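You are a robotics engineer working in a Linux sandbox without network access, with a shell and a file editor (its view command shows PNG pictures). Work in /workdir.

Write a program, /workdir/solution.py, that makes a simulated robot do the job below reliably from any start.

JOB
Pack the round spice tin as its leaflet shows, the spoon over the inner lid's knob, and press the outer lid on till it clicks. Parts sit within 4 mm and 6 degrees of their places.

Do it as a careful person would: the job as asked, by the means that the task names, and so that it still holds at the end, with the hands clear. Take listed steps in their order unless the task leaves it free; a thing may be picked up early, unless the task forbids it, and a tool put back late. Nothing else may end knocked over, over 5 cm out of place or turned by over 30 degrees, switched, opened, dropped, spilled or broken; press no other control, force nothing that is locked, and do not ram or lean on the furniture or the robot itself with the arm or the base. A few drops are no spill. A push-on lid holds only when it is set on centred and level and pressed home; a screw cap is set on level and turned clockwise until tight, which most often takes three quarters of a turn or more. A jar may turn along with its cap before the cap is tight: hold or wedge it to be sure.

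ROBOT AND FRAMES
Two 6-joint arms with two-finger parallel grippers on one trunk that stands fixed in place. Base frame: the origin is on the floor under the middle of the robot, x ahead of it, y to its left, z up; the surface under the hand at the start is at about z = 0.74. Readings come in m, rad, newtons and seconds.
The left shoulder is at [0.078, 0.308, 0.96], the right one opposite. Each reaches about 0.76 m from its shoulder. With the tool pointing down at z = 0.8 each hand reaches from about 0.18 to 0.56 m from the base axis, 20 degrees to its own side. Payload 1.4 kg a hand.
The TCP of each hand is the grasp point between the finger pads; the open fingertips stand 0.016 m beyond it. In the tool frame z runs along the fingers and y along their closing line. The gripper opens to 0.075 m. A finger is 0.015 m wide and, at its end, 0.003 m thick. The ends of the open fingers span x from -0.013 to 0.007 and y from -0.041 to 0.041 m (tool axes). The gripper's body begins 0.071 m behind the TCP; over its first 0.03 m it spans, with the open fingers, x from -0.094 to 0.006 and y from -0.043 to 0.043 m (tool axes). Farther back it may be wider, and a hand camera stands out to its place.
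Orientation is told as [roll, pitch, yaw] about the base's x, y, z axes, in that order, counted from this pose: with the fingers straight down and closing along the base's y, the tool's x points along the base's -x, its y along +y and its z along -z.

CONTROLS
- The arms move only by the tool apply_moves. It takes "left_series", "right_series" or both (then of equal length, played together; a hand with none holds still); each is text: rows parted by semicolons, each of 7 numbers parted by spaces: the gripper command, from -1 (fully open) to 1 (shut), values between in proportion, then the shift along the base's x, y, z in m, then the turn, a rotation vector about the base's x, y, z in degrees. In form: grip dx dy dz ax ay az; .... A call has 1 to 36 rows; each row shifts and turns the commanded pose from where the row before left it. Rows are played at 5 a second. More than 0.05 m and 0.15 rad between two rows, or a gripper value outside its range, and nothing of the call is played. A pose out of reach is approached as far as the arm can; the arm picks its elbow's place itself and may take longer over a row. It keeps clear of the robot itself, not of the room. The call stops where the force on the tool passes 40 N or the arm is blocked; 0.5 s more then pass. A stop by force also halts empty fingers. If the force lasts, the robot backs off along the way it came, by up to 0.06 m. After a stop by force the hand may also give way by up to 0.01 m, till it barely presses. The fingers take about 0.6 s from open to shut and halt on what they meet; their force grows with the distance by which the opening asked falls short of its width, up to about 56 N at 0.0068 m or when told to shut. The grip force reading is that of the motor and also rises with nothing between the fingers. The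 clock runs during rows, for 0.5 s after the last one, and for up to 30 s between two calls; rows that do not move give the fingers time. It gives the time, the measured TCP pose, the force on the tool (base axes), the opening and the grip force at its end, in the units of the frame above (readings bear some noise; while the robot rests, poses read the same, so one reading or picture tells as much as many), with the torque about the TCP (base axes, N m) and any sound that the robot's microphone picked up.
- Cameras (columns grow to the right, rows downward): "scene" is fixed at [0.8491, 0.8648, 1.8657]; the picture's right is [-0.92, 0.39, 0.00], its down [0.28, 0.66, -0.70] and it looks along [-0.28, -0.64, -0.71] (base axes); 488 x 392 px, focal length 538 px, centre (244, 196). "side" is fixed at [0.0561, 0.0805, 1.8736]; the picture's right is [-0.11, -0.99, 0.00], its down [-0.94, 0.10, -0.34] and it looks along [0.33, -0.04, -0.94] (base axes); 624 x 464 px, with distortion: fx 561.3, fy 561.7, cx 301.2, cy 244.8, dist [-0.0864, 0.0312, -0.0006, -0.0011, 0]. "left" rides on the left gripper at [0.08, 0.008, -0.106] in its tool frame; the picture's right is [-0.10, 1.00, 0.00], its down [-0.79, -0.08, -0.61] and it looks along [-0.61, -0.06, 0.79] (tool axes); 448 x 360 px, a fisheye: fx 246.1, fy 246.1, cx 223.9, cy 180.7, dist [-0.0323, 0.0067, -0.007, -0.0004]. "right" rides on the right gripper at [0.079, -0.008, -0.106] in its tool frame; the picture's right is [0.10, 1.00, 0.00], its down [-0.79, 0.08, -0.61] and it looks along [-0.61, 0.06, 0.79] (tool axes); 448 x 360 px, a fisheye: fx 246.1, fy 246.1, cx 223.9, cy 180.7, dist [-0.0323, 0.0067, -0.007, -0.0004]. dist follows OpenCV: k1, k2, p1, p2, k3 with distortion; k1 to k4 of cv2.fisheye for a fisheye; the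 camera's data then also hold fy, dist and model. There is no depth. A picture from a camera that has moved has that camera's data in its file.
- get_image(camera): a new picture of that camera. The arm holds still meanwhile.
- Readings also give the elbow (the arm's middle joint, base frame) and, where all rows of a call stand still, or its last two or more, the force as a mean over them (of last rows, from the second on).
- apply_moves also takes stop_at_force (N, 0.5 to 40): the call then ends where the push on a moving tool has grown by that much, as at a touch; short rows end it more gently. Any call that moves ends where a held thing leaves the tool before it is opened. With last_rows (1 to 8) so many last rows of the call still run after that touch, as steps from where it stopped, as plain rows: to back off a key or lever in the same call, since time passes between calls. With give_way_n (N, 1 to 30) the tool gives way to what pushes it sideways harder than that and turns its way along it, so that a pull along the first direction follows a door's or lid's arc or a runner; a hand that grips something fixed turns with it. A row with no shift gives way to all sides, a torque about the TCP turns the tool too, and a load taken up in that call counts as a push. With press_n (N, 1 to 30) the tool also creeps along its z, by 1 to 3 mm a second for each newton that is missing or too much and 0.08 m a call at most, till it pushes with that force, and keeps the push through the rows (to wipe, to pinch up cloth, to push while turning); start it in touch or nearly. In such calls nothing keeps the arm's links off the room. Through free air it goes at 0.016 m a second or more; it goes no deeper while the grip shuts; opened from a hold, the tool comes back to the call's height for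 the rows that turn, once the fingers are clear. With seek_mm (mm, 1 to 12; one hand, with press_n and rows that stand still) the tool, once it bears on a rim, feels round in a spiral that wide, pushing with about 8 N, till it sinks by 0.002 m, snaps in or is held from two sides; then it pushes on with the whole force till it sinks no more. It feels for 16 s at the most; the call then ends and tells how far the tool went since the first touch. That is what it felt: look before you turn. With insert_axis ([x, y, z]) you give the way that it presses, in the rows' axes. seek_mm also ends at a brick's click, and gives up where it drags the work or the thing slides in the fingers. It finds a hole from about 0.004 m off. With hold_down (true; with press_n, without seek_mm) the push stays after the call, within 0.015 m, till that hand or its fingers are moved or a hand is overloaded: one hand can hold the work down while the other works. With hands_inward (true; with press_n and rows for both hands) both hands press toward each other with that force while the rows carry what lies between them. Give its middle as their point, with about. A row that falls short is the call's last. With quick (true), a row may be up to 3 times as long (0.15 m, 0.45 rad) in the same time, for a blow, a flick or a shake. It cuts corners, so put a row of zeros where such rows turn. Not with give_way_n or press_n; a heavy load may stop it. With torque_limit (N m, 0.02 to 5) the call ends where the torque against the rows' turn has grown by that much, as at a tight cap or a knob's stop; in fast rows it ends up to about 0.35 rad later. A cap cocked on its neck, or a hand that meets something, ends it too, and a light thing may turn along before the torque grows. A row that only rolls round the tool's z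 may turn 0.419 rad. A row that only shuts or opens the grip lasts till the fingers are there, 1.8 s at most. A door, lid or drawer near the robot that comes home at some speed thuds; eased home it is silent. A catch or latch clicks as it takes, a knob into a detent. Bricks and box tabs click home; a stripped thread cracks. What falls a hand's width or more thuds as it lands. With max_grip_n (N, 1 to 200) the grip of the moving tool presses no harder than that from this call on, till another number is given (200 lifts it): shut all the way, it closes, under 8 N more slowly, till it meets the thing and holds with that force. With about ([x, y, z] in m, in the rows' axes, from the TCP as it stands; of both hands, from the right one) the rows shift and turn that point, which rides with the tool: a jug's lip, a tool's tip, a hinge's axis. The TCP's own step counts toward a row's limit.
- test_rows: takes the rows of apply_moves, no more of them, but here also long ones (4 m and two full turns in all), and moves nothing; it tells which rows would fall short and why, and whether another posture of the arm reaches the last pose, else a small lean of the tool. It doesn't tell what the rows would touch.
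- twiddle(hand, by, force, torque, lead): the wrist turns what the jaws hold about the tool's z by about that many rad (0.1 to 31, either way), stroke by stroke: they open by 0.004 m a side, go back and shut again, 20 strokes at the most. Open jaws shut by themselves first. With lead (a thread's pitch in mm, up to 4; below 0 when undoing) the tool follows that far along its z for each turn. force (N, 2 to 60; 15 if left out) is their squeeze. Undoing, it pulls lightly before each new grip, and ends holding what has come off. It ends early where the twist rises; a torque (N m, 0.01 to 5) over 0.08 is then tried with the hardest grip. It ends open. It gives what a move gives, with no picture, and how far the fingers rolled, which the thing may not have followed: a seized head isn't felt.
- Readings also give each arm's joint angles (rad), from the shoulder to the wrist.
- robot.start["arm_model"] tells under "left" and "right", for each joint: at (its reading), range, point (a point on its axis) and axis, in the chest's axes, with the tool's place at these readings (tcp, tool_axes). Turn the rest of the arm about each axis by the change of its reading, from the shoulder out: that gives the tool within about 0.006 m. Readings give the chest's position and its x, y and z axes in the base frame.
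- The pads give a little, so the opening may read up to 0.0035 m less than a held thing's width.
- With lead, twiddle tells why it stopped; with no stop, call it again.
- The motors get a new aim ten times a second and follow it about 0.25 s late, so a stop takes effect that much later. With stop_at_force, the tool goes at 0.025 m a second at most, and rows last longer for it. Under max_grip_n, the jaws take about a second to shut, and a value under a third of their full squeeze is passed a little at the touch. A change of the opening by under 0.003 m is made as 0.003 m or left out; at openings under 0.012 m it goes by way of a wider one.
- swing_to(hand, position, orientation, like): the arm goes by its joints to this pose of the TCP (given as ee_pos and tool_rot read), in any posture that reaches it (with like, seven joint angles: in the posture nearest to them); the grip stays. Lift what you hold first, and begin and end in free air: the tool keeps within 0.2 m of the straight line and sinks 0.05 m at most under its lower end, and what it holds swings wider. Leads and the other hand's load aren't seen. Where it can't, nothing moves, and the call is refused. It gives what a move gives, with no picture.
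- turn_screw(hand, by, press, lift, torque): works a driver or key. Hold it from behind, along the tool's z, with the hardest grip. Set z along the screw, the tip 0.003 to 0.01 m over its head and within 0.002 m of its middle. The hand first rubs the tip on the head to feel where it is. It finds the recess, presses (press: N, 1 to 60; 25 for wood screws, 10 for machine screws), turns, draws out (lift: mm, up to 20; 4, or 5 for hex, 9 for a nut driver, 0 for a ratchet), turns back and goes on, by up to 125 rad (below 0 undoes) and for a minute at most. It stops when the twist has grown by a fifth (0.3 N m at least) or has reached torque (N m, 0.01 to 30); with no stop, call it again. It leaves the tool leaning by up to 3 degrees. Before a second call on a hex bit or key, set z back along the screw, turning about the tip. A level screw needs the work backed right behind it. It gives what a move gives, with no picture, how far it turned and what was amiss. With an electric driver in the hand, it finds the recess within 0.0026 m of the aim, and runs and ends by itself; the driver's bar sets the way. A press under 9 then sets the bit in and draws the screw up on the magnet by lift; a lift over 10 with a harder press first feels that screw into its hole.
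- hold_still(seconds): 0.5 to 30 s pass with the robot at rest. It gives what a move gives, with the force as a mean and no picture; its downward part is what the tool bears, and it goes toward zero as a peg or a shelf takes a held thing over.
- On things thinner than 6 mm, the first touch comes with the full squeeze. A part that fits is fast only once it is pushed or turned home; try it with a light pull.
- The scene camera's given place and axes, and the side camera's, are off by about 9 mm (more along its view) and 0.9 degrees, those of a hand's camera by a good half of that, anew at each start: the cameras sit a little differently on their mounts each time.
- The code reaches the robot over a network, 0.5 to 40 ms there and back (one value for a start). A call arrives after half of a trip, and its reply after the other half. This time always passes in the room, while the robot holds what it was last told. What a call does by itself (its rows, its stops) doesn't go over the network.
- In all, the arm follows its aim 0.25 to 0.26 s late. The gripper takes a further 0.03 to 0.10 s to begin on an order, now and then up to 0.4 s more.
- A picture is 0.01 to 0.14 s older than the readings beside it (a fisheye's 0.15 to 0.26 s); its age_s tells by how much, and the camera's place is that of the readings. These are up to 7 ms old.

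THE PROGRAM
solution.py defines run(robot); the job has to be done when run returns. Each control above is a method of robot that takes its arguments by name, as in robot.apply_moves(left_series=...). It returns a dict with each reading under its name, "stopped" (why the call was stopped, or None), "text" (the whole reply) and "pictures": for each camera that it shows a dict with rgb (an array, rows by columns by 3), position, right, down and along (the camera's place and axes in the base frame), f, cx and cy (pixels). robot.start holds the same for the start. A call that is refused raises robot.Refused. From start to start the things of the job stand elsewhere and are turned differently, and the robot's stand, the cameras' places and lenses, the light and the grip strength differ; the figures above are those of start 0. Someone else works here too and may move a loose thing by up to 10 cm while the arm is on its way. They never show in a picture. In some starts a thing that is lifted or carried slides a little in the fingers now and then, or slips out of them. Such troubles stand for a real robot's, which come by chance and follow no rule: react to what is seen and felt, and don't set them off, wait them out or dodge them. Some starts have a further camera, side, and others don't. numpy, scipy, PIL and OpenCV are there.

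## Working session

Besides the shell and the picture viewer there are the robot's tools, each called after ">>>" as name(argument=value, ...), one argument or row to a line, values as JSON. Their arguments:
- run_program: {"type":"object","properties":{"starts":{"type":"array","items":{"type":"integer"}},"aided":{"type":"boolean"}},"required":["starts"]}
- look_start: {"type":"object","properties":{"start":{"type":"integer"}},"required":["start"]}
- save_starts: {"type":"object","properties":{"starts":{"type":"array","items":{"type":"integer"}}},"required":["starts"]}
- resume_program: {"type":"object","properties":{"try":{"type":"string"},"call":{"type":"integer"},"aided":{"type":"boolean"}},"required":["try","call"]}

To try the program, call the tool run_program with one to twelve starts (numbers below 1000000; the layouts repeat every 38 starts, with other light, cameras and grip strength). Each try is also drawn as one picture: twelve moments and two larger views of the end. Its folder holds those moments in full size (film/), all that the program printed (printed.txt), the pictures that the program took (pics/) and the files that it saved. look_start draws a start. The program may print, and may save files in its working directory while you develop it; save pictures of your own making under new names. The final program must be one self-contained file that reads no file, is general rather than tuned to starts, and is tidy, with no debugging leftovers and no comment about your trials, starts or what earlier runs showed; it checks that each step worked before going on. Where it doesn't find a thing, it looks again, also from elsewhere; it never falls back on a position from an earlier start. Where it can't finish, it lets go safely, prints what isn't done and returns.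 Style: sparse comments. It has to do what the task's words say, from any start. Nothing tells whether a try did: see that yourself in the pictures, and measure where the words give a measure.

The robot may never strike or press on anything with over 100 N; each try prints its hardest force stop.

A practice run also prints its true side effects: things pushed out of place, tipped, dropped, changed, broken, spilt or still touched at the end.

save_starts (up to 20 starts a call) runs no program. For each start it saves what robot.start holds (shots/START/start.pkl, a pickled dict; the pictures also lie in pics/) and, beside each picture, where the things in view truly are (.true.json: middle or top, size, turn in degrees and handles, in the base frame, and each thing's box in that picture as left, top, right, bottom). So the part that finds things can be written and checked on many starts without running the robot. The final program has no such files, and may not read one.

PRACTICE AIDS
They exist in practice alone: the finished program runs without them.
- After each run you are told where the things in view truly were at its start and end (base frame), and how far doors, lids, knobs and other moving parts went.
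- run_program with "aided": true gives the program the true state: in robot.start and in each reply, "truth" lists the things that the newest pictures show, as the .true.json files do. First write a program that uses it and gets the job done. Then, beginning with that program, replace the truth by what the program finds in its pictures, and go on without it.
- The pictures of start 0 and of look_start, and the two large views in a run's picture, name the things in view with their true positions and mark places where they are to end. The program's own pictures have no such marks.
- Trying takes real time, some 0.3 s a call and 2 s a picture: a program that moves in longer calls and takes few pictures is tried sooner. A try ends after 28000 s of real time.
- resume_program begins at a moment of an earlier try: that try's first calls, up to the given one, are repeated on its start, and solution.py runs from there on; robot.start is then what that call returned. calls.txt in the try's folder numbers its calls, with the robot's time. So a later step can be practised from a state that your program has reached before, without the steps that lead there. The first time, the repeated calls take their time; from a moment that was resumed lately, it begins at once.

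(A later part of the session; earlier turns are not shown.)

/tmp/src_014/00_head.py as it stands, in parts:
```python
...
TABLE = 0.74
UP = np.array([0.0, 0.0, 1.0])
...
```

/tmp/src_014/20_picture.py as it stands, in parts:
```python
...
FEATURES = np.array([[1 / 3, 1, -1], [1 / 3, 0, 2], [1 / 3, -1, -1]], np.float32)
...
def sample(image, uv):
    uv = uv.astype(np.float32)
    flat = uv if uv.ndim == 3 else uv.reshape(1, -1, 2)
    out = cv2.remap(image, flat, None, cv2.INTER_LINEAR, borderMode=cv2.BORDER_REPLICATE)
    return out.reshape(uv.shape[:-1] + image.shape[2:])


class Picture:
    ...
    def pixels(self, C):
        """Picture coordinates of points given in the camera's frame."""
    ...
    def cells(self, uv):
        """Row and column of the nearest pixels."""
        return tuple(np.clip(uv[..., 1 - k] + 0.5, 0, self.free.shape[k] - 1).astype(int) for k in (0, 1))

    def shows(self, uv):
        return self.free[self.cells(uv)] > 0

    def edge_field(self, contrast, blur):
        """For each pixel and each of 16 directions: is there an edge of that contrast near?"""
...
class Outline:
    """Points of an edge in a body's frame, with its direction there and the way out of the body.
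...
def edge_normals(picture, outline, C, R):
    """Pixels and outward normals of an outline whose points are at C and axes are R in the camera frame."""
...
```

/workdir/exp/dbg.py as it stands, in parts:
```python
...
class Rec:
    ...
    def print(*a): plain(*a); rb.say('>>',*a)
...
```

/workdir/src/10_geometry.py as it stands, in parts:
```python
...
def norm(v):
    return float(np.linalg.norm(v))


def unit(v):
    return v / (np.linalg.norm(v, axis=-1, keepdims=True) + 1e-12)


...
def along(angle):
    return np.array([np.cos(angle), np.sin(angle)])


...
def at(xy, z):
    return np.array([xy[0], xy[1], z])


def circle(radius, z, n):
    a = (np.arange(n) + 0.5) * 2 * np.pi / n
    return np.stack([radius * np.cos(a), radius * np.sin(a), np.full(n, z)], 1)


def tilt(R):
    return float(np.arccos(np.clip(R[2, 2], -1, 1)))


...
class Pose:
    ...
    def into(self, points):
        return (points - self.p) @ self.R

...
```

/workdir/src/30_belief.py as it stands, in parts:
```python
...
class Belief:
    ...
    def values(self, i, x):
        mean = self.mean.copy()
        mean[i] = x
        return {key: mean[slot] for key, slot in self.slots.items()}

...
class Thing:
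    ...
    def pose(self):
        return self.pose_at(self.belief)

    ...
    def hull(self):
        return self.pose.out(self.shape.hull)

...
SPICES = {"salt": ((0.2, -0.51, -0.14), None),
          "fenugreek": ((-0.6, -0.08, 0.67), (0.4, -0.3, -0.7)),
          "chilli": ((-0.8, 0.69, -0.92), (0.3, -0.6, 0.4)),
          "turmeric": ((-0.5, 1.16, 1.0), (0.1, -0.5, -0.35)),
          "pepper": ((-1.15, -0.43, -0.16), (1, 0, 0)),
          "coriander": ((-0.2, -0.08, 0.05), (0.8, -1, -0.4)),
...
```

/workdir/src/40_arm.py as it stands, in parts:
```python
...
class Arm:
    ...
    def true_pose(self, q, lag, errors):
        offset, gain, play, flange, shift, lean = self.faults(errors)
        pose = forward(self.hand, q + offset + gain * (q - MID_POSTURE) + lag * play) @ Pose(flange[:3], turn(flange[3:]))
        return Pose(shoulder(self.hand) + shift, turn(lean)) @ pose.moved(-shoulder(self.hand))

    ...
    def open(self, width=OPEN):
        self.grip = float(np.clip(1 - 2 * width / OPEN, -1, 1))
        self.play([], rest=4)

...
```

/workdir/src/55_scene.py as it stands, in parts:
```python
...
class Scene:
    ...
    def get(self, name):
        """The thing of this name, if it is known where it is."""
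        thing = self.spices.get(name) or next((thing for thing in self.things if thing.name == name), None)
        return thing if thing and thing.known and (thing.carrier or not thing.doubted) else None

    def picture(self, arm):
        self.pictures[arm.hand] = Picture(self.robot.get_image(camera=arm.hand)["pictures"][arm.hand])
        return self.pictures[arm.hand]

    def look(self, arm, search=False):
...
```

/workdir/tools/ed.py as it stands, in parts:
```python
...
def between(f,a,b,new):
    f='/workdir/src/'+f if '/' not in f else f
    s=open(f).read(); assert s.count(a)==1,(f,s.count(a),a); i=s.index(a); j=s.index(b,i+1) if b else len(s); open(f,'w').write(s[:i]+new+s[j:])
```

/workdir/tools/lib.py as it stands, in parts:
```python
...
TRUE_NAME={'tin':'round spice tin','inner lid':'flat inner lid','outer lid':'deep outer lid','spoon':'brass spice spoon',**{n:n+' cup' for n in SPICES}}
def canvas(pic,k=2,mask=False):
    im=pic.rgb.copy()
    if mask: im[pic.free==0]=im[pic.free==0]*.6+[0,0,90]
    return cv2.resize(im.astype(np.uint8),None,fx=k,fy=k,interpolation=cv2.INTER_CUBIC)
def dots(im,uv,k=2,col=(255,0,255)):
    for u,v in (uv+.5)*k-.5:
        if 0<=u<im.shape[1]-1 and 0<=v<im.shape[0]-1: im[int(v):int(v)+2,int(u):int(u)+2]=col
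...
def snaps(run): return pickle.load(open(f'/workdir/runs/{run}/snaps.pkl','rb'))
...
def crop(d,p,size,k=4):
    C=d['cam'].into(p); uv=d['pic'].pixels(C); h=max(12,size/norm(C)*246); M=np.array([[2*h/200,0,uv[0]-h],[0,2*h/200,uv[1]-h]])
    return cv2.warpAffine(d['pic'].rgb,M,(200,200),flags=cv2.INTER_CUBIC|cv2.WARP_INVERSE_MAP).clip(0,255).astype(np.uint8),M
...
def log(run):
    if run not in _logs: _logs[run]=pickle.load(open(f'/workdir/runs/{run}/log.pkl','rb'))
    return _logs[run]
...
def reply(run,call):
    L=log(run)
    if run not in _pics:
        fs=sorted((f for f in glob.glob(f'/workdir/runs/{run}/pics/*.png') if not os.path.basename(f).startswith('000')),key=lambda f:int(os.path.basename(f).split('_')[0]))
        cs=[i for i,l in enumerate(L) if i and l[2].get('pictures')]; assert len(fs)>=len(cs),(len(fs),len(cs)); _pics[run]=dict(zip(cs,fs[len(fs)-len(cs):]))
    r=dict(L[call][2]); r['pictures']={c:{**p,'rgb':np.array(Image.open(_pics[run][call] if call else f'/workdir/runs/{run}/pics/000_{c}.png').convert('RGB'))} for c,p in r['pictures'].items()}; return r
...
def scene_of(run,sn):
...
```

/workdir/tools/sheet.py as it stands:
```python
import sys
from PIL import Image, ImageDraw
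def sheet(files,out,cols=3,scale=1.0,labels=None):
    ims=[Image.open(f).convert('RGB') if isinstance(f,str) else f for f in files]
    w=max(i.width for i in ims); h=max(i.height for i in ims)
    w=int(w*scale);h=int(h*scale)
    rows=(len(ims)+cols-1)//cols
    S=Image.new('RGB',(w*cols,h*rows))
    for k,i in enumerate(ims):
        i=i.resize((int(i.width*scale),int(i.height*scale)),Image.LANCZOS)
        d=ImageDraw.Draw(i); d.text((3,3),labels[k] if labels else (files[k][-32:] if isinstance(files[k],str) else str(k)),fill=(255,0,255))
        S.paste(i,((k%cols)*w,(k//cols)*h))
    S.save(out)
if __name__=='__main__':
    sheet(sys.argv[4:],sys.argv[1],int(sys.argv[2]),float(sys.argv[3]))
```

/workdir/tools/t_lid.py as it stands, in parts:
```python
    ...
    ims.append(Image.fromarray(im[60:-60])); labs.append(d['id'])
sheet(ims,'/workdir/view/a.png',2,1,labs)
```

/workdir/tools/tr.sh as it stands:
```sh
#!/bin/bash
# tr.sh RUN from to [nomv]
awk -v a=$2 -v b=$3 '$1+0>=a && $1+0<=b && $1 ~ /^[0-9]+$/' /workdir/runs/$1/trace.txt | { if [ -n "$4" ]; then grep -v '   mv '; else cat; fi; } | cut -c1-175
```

```bash
cd /workdir && export OMP_NUM_THREADS=1 OPENBLAS_NUM_THREADS=1; cat > tools/raw.py <<'E'
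"""raw.py RUN:call,call -> view/a.png raw pictures at or after these calls"""
from lib import *
ims=[];labs=[]
for a in sys.argv[1:]:
    run,calls=a.split(':'); L=log(run)
    for c in calls.split(','):
        i=next(i for i in range(int(c),len(L)) if L[i][2].get('pictures')); r=reply(run,i)
        ims.append(Image.fromarray(list(r['pictures'].values())[0]['rgb'])); labs.append(f'{run}:{i}')
sheet(ims,'/workdir/view/a.png',3,1.0 if len(ims)>4 else 1.2,labs); print(labs)
E
cd tools && python3 raw.py 015_start5:122,124,126,164,166 015_start10:69,71,122,124 015_start1:199,201,203
```

```text
['015_start5:122', '015_start5:124', '015_start5:126', '015_start5:165', '015_start5:167', '015_start10:70', '015_start10:72', '015_start10:123', '015_start10:125', '015_start1:200', '015_start1:202', '015_start1:204']
```

View /workdir/view/a.png

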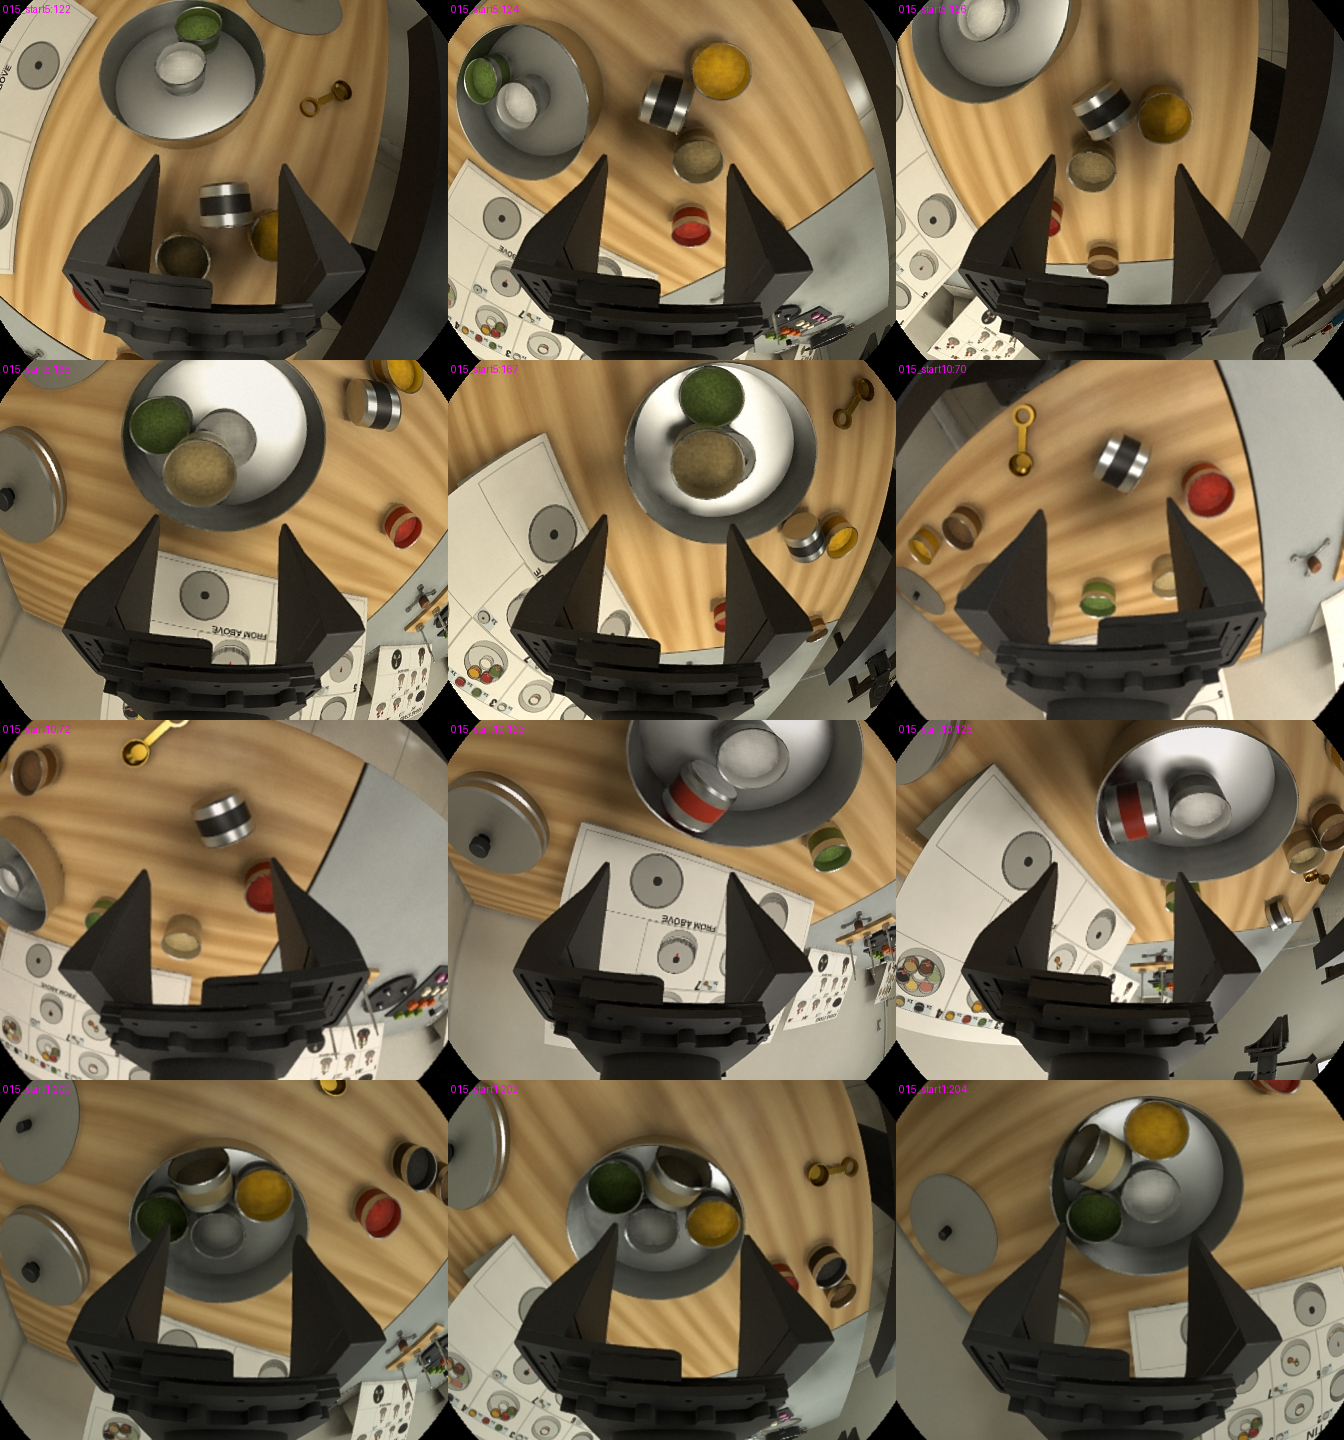

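```bash
cd /workdir && export OMP_NUM_THREADS=1 OPENBLAS_NUM_THREADS=1; cat tools/ed.py; cp -r src /tmp/src_015; cd tools && python3 - <<'E'
from ed import *
f='/workdir/src/20_picture.py'
between(f,'class Outline:','def round_outline','''class Outline:
    """Points of an edge in a body's frame, with its direction there and the way out across it.

    contrast weighs the change of the colour features outward (of several the strongest counts, None takes
    any change), and blur shifts the edge, in pixels. facing bounds how squarely a point may face the eye,
    going by the way out or by the normals of the faces that meet there. An outline that does not tell
    helps a fit, but is no evidence that the thing is there.
    """

    def __init__(self, points, tangents, outward, contrast=None, facing=(-1, 1), blur=0.0, tells=True, normals=None):
        self.points, self.tangents, self.outward = points, tangents, outward
        self.normals = np.array([np.broadcast_to(normal, points.shape) for normal in normals or [outward]])
        self.contrast, self.facing, self.blur, self.tells = contrast, facing, blur, tells

    def only(self, keep):
        part = copy.copy(self)
        part.points, part.tangents, part.outward = self.points[keep], self.tangents[keep], self.outward[keep]
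        part.normals = self.normals[:, keep]
        return part

    def faces(self, eye):
        way = unit(eye[..., None, :] - self.points)
        facing = np.max([(way * normal).sum(-1) for normal in self.normals], 0)
        return (facing >= self.facing[0]) & (facing <= self.facing[1])


''')
E
sed -n '/^class Outline/,/^def straight/p' ../src/20_picture.py | tail -22
cat > fallen_cases.py <<'E'
from lib import *
import re
def cases(pattern):
    out=[]
    for d in sorted(glob.glob('/workdir/runs/'+pattern)):
        run=os.path.basename(d); SN=snaps(run)
        for l in open(d+'/printed.txt'):
            m=re.match(r'DROP (.+?) (\d+) \[',l)
            if m:
                name,call=m[1],int(m[2]); sn=[s for s in SN if call<=s['call']<=call+7 and 'inspect' in s['tag']]
                if sn: out.append((run,name,sn))
    return out
if __name__=='__main__':
    for run,name,sn in cases(sys.argv[1]): t=sn[-1]['truth'][TRUE_NAME[name]]; print(run,name,[s['call'] for s in sn],t['centre'],t['tilt'],t['yaw'])
E
python3 fallen_cases.py '015*'; ./tr.sh 014_start4 1 400 nomv | grep -n -A12 'slipped' | head -40
```

```text
def sub(f,a,b):
    f='/workdir/src/'+f if '/' not in f else f
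    s=open(f).read(); assert s.count(a)==1,(f,s.count(a),a[:80]); open(f,'w').write(s.replace(a,b))
def between(f,a,b,new):
    f='/workdir/src/'+f if '/' not in f else f
    s=open(f).read(); assert s.count(a)==1,(f,s.count(a),a); i=s.index(a); j=s.index(b,i+1) if b else len(s); open(f,'w').write(s[:i]+new+s[j:])
        self.normals = np.array([np.broadcast_to(normal, points.shape) for normal in normals or [outward]])
        self.contrast, self.facing, self.blur, self.tells = contrast, facing, blur, tells

    def only(self, keep):
        part = copy.copy(self)
        part.points, part.tangents, part.outward = self.points[keep], self.tangents[keep], self.outward[keep]
        part.normals = self.normals[:, keep]
        return part

    def faces(self, eye):
        way = unit(eye[..., None, :] - self.points)
        facing = np.max([(way * normal).sum(-1) for normal in self.normals], 0)
        return (facing >= self.facing[0]) & (facing <= self.facing[1])


def round_outline(radius, z, n, x=0.0, **kind):
    """A circle's outline; a radius below zero makes it that of a hole."""
    outward = circle(1.0, 0.0, n)
    return Outline(circle(radius, z, n) + [x, 0, 0], np.cross(UP, outward), outward, **kind)


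def straight_outline(segments, spacing, **kind):
015_start0 pepper [129, 131, 133] [0.31, 0.05, 0.761] 0 22.0
015_start0 cumin [149, 151, 153] [0.331, 0.1, 0.761] 0 32.0
015_start1 pepper [157, 159, 161, 163] [0.276, -0.013, 0.761] 0 63.0
015_start1 cumin [180, 182, 184] [0.258, 0.057, 0.761] 0 -65.0
015_start1 coriander [200, 202, 204] [0.401, -0.225, 0.775] 64 59.0
015_start10 pepper [70, 72, 74] [0.325, 0.197, 0.767] 87 128.0
015_start10 chilli [123, 125, 127] [0.519, -0.108, 0.771] 87 118.0
015_start11 chilli [128, 130] [0.204, -0.073, 0.761] 0 -20.0
015_start11 cumin [162, 164, 166] [0.298, 0.125, 0.761] 0 -123.0
015_start11 coriander [200, 202, 204] [0.467, -0.147, 0.807] 0 72.0
015_start16 coriander [195, 197, 199] [0.268, 0.106, 0.761] 0 -45.0
015_start16 cumin [232, 234, 236] [0.508, -0.087, 0.765] 0 17.0
015_start2 cumin [154, 156, 158] [0.319, 0.034, 0.761] 0 53.0
015_start2 turmeric [192, 194, 196] [0.392, -0.179, 0.761] 0 -161.0
015_start5 pepper [124, 126, 128] [0.344, -0.079, 0.766] 87 42.0
015_start5 cumin [145, 147, 149] [0.258, 0.198, 0.761] 0 164.0
015_start5 coriander [165, 167, 169] [0.464, -0.214, 0.807] 0 -76.0
55:139 >> turmeric: it slipped from the fingers
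56-142 r inspect<locate<recover turme est[-59.5  26.7   0.4] m0.12/0.98 err[ 42.5 -92.3  14.4] t87 F[ -0.8  -0.6  -0.4] w75.0 1.0s ?salt:0.30 ?turme:0.12
57-144 r inspect<locate<recover turme est[-59.6  26.7   0.4] m0.10/0.93 err[ 42.4 -92.3  14.4] t87 F[  0.7   1.2   0.3] w75.0 0.8s ?salt:0.17 ?turme:0.10
58-146 r inspect<locate<recover turme est[-59.6  26.8   0.4] m0.08/0.86 err[ 42.4 -92.2  14.4] t87 F[  1.4   1.4  -0.2] w75.0 1.0s ?salt:0.38 ?turme:0.08
59-148 r survey<locate<recover  turme est[-59.6  26.8   0.4] m0.12/0.86 err[ 42.4 -92.2  14.4] t87 F[ -2.6  -0.3  -1.0] w75.0 1.0s ?salt:0.29 ?turme:0.12
60-150 r survey<locate<recover  turme est[-59.5  26.8   0.4] m0.12/0.73 err[ 42.5 -92.2  14.4] t87 F[  2.4   0.5   1.3] w75.0 0.5s 
61-152 r survey<locate<recover  turme est[-59.6  26.8   0.4] m-1.00/-1.00 err[ 42.4 -92.2  14.4] t87 F[ -0.2   0.4  -0.3] w75.0 0.4s 
62-154 r survey<locate<recover  turme est[-59.6  26.8   0.4] m0.12/0.86 err[ 42.4 -92.2  14.4] t87 F[ -2.1  -1.4  -0.9] w75.0 1.1s ?salt:0.25 ?turme:0.12
63-156 r survey<locate<recover  turme est[-59.6  26.8   0.4] m0.08/0.75 err[ 42.4 -92.2  14.4] t87 F[  1.5   0.8   0.5] w75.0 1.0s ?salt:0.25 ?turme:0.08
64-159 l survey<locate<recover  turme est[-59.5  26.8   0.4] m0.25/0.80 err[ 42.5 -92.2  14.4] t87 F[ -0.2   0.4  -0.7] w72.6 0.6s 
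65-161 l survey<locate<recover  turme est[-59.5  26.8   0.4] m0.43/0.81 err[ 42.5 -92.2  14.4] t87 F[ -2.2   0.4  -1.7] w72.6 0.8s ?turme:0.43
66-163 l survey<locate<recover  turme est[-59.4  26.9   0.4] m-1.00/-1.00 err[ 42.6 -92.1  14.4] t87 F[ -2.1   0.2   0.0] w72.6 0.4s 
67-165 l survey<locate<recover  turme est[-59.5  26.9   0.4] m0.22/0.81 err[ 42.5 -92.1  14.4] t87 F[ -1.0   0.8  -1.3] w72.6 0.7s ?turme:0.22
```

```bash
cd /workdir && export OMP_NUM_THREADS=1 OPENBLAS_NUM_THREADS=1; cat > tools/t_fallen.py <<'E'
from fallen_cases import *
def askew_cup():
    radial=circle(1.0,0.0,24); tang=np.cross(UP,radial)
    band=[Outline(circle(0.0267,z,24),tang,np.tile(s*UP,(24,1)),facing=(0.2,1),normals=[radial]) for z,s in ((0.0306,1),(0.014,-1))]
    ends=[Outline(circle(r,z,24),tang,np.tile(s*UP,(24,1)),facing=(0.0,1),normals=[radial,s*UP]) for r,z,s in ((0.0275,0.042,1),(0.026,0.0,-1))]
    pts=np.vstack([circle(0.0267,z,24) for z in (0.006,0.018,0.027,0.036)]); rad=np.tile(radial,(4,1))
    side=Outline(pts,np.tile(UP,(96,1)),rad,facing=(-0.13,0.13))
    return band+ends+[side]
ASKEW=askew_cup()
_r=circle(1.,0,12)
PATCH=Outline(np.vstack([circle(0.0267,0.0185,12),circle(0.0267,0.026,12),circle(0.016,0.042,12)]),np.zeros((36,3)),np.vstack([_r,_r,np.tile(UP,(12,1))]),facing=(0.35,1))
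def votes(v,outs,p,R,blur,like):
    cam=v.eye; p,R=cam.into(p),cam.R.T@R; eye=-np.einsum('nij,ni->nj',R,p); pic=v.picture
    tot=seen=cnt=0
    for o in outs:
        f=o.faces(eye); C=o.points@np.swapaxes(R,-1,-2)+p[:,None]; uv,nm=edge_normals(pic,o,C,R); vv,u=pic.cells(uv)
        way=np.round(np.arctan2(nm[...,1],nm[...,0])/(2*np.pi)*16).astype(int)%16; sh=f&(pic.free[vv,u]>0)&(C[...,2]>.01)
        tot,seen,cnt=tot+(pic.edge_field(None,blur)[vv,u,way]*sh).sum(1),seen+sh.sum(1),cnt+f.sum(1)
    e=tot/np.maximum(seen,.7*cnt)
    f=PATCH.faces(eye); C=PATCH.points@np.swapaxes(R,-1,-2)+p[:,None]; c=pic.cells(pic.pixels(C)); sh=f&(pic.free[c]>0)
    return e,(like[c]*sh).sum(1)/np.maximum(sh.sum(1),.7*f.sum(1)+1e-9)
def likeness(v,name,near):
    F=np.log(v.picture.smooth+6)@FEATURES; uv=v.picture.pixels(v.eye.into(at(near,TABLE)+np.vstack([circle(r,0,36) for r in (.06,.1,.14)]))); sh=v.picture.shows(uv)
    table=np.median(sample(F,uv)[sh],0); v.F=F-table
    return np.exp(-.5*(((F-table-SPICES[name][0])/SPREAD)**2).sum(-1))
SPREAD=np.array([.5,.3,.25]); W=.25
def find(S,views,name,thing,near):
    rng=np.random.default_rng(0); n=30000; likes=[likeness(v,name,near) for v in views]
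    x=np.c_[near+.15*np.sqrt(rng.random((n,1)))*along(rng.uniform(0,7,n)).T,rng.uniform(0,.06,n),rng.uniform(0,1.7,n)[:,None]*along(rng.uniform(0,7,n)).T]
    flat=np.arange(n)%2==0; x[flat,2]=0; x[flat,3:]=1.52*unit(x[flat,3:])
    others=[t for t in S.things if t.known and t is not thing and not t.doubted and t is not S.tin]; mids=np.array([t.hull.mean(0) for t in others if t in S.cups]).reshape(-1,3)
    def poses(x):
        x[:,2]=np.maximum(x[:,2],0)*(np.linalg.norm(x[:,:2]-S.tin.xy,axis=1)<.11)
        R=Rotation.from_rotvec(np.c_[x[:,3:],np.zeros(len(x))]).as_matrix(); h=(thing.shape.hull-[0,0,.021])@R[:,2].T
        mid=np.c_[x[:,:2],TABLE+x[:,2]-h.min(0)]; return mid-.021*R[:,:,2],R,mid
    for blur,keep,spread in ((3.5,500,1),(2.5,150,.5),(1.5,60,.25),(1.,1,0)):
        p,R,mid=poses(x); E=np.zeros((2,len(x)))
        for k in range(0,len(x),2000): E[:,k:k+2000]=np.mean([votes(v,ASKEW,p[k:k+2000],R[k:k+2000],blur,l) for v,l in zip(views,likes)],0)
        sc=E[0]*(blur+1)/2+W*E[1]
        if len(mids): sc[np.linalg.norm(mid[:,None]-mids,axis=2).min(1)<.038]=-1
        o=np.argsort(-sc)[:keep]
        if spread: x=np.repeat(x[o],6000//keep,0); x+=rng.normal(0,spread,x.shape)*[.005,.005,.005,.2,.2]
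    return Pose(p[o[0]],R[o[0]]),E[:,o[0]],mid[o[0]]
def views_of(run,name,sn):
    V=[]
    for s in sn[:3]:
        S,arm=scene_of(run,s); thing=S.spices.get(name); thing.doubted=True; S.find_cups=S.find_discs=S.find_spoon=lambda v:None; keep=thing.rest; thing.rest=None; S.name_cups=lambda:None
        v=S.look(arm); v.eye=v.camera; V.append(v); thing.rest=keep
    return S,V,thing
if __name__=='__main__':
    ims=[];labs=[]
    C=cases('015*')+[('014_start4','turmeric',[s for s in snaps('014_start4') if 142<=s['call']<=146])]
    for run,name,sn in C:
        t=sn[-1]['truth'][TRUE_NAME[name]]
        if not(t['tilt']>5 or t['centre'][2]>.77) and '-a' not in sys.argv: continue
        S,V,thing=views_of(run,name,sn); t0=time.time(); pose,E,mid=find(S,V,name,thing,thing.xy); off=S.tin.pose.p-true_pose('tin',sn[-1]['truth'][TRUE_NAME['tin']]).p
        print(run,name,'E',E,'err',(mid-off-t['centre'])*1000,'tilt %.0f/%d'%(np.degrees(tilt(pose.R)),t['tilt']),'%.1fs'%(time.time()-t0))
        for v in V:
            im=canvas(v.picture,3); eye=pose.into(v.eye.p)
            for o in ASKEW: dots(im,v.picture.pixels(v.eye.into(pose.out(o.points[o.faces(eye)]))),3,(0,255,255))
            u,w=(v.picture.pixels(v.eye.into(mid))*3).astype(int); ims.append(Image.fromarray(im).crop((u-130,w-130,u+130,w+130))); labs.append(run[4:])
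            P=PATCH.points; f=PATCH.faces(eye); col=sample(v.F,v.picture.pixels(v.eye.into(pose.out(P))))
            print('     band',np.median(col[:24][f[:24]],0) if f[:24].any() else '', 'mouth',np.median(col[24:][f[24:]],0) if f[24:].any() else '','usual',SPICES[name][0])
    sheet(ims,'/workdir/view/a.png',6,.85,labs)
E
cd tools; python3 t_fallen.py
```

```text
Traceback (most recent call last):
  File "/workdir/tools/t_fallen.py", line 56, in <module>
    S,V,thing=views_of(run,name,sn); t0=time.time(); pose,E,mid=find(S,V,name,thing,thing.xy); off=S.tin.pose.p-true_pose('tin',sn[-1]['truth'][TRUE_NAME['tin']]).p
              ~~~~~~~~^^^^^^^^^^^^^
  File "/workdir/tools/t_fallen.py", line 48, in views_of
    v=S.look(arm); v.eye=v.camera; V.append(v); thing.rest=keep
  File "/workdir/src/55_scene.py", line 54, in look
    eye = cup.pose.into(view.camera.p) - CUP_HEIGHT * UP
          ^^^^^^^^
  File "/workdir/src/30_belief.py", line 115, in pose
    return self.pose_at(self.belief)
           ~~~~~~~~~~~~^^^^^^^^^^^^^
  File "/workdir/src/30_belief.py", line 107, in pose_at
    return self.carrier.pose_at(values) @ self.local_at(values) if self.carrier else self.local_at(values)
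                                                                                     ~~~~~~~~~~~~~^^^^^^^^
  File "/workdir/src/30_belief.py", line 104, in local_at
    return self.rest @ Pose(values[self.name][:3], turn(values[self.name][3:]))
           ~~~~~~~~~~^~~~~~~~~~~~~~~~~~~~~~~~~~~~~~~~~~~~~~~~~~~~~~~~~~~~~~~~~~
TypeError: unsupported operand type(s) for @: 'NoneType' and 'Pose'
```

View /workdir/view/a.png

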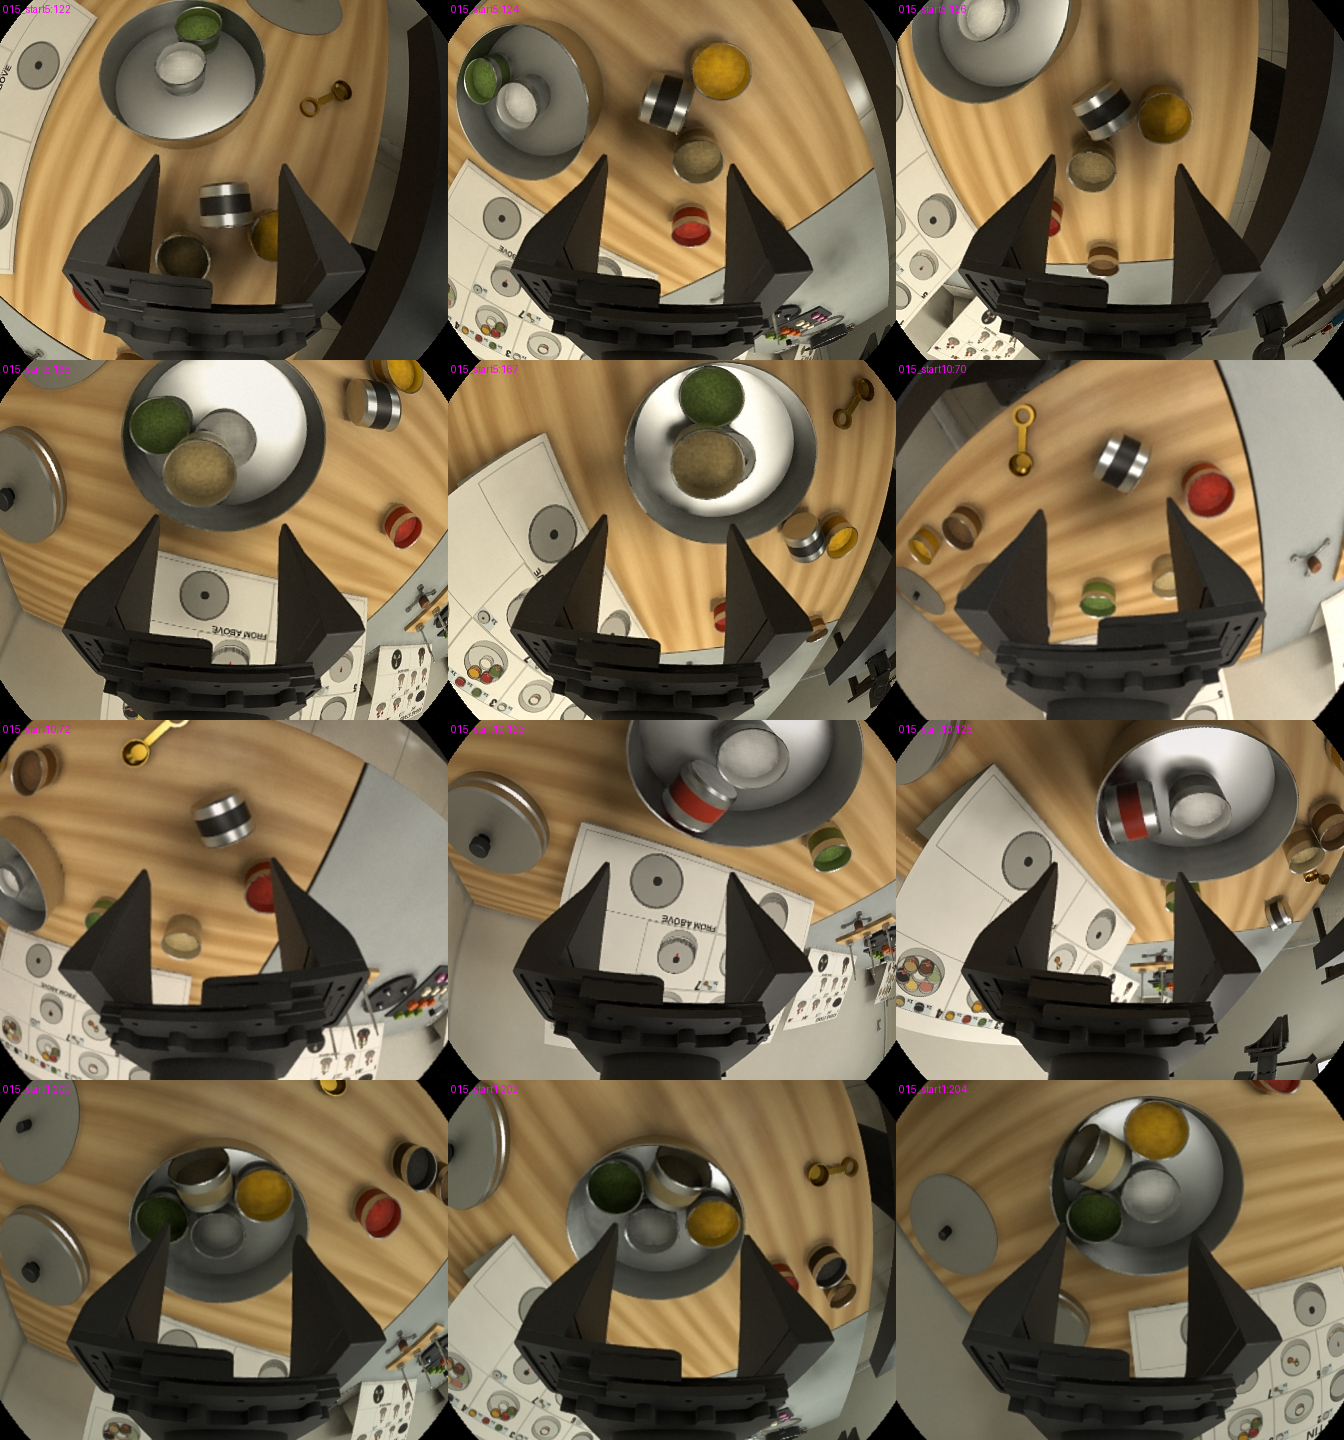

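```bash
cd /workdir/tools && export OMP_NUM_THREADS=1 OPENBLAS_NUM_THREADS=1; sed -i 's/keep=thing.rest; thing.rest=None; S.name_cups=lambda:None/S.forget(thing); S.name_cups=lambda:None/; s/V.append(v); thing.rest=keep/V.append(v)/' t_fallen.py && python3 t_fallen.py
```

```text
015_start1 coriander E [0.37 0.46] err [-0.19  0.53 -0.94] tilt 66/64 7.8s
     band [ 0.08 -0.06  0.08] mouth [-0.86 -0.03  0.09] usual (-0.2, -0.08, 0.05)
     band [-0.01 -0.09  0.09] mouth [-1.05 -0.08  0.1 ] usual (-0.2, -0.08, 0.05)
     band [0.32 0.24 0.12] mouth [-0.73  0.21  0.07] usual (-0.2, -0.08, 0.05)
015_start10 pepper E [0.29 0.85] err [-1.19  0.25  2.55] tilt 85/87 7.6s
     band [-1.07 -0.44 -0.13] mouth  usual (-1.15, -0.43, -0.16)
     band [-1.08 -0.42 -0.11] mouth  usual (-1.15, -0.43, -0.16)
     band [-1.08 -0.41 -0.13] mouth  usual (-1.15, -0.43, -0.16)
015_start10 chilli E [0.36 0.1 ] err [ 1.07 -1.42  2.48] tilt 95/87 7.8s
     band [-0.44  1.29 -0.73] mouth  usual (-0.8, 0.69, -0.92)
     band [-0.76  0.89 -0.6 ] mouth  usual (-0.8, 0.69, -0.92)
     band [-0.34  1.38 -0.7 ] mouth  usual (-0.8, 0.69, -0.92)
015_start11 coriander E [0.37 0.38] err [0.91 0.24 0.02] tilt 2/0 7.9s
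     band  mouth [-0.58  0.12  0.12] usual (-0.2, -0.08, 0.05)
     band [-0.6   0.07  0.16] mouth [-0.92  0.12  0.14] usual (-0.2, -0.08, 0.05)
     band [0.08 0.27 0.11] mouth [-0.52  0.39  0.15] usual (-0.2, -0.08, 0.05)
015_start5 pepper E [0.33 0.67] err [ 0.22 -0.92  1.97] tilt 90/87 7.4s
     band [-1.12 -0.27 -0.08] mouth  usual (-1.15, -0.43, -0.16)
     band [-1.22 -0.32 -0.05] mouth  usual (-1.15, -0.43, -0.16)
     band [-0.82 -0.42 -0.13] mouth  usual (-1.15, -0.43, -0.16)
015_start5 coriander E [0.36 0.43] err [ 0.54 -0.72 -0.02] tilt 2/0 7.4s
     band  mouth [-0.06  0.12  0.09] usual (-0.2, -0.08, 0.05)
     band  mouth [-0.25  0.39  0.15] usual (-0.2, -0.08, 0.05)
     band  mouth [-0.02  0.37  0.14] usual (-0.2, -0.08, 0.05)
014_start4 turmeric E [0.36 0.19] err [-0.27 -0.7   3.63] tilt 83/87 7.4s
     band [0.11 1.18 1.06] mouth  usual (-0.5, 1.16, 1.0)
     band [-0.11  1.41  1.25] mouth  usual (-0.5, 1.16, 1.0)
     band [0.14 1.17 1.06] mouth  usual (-0.5, 1.16, 1.0)
```

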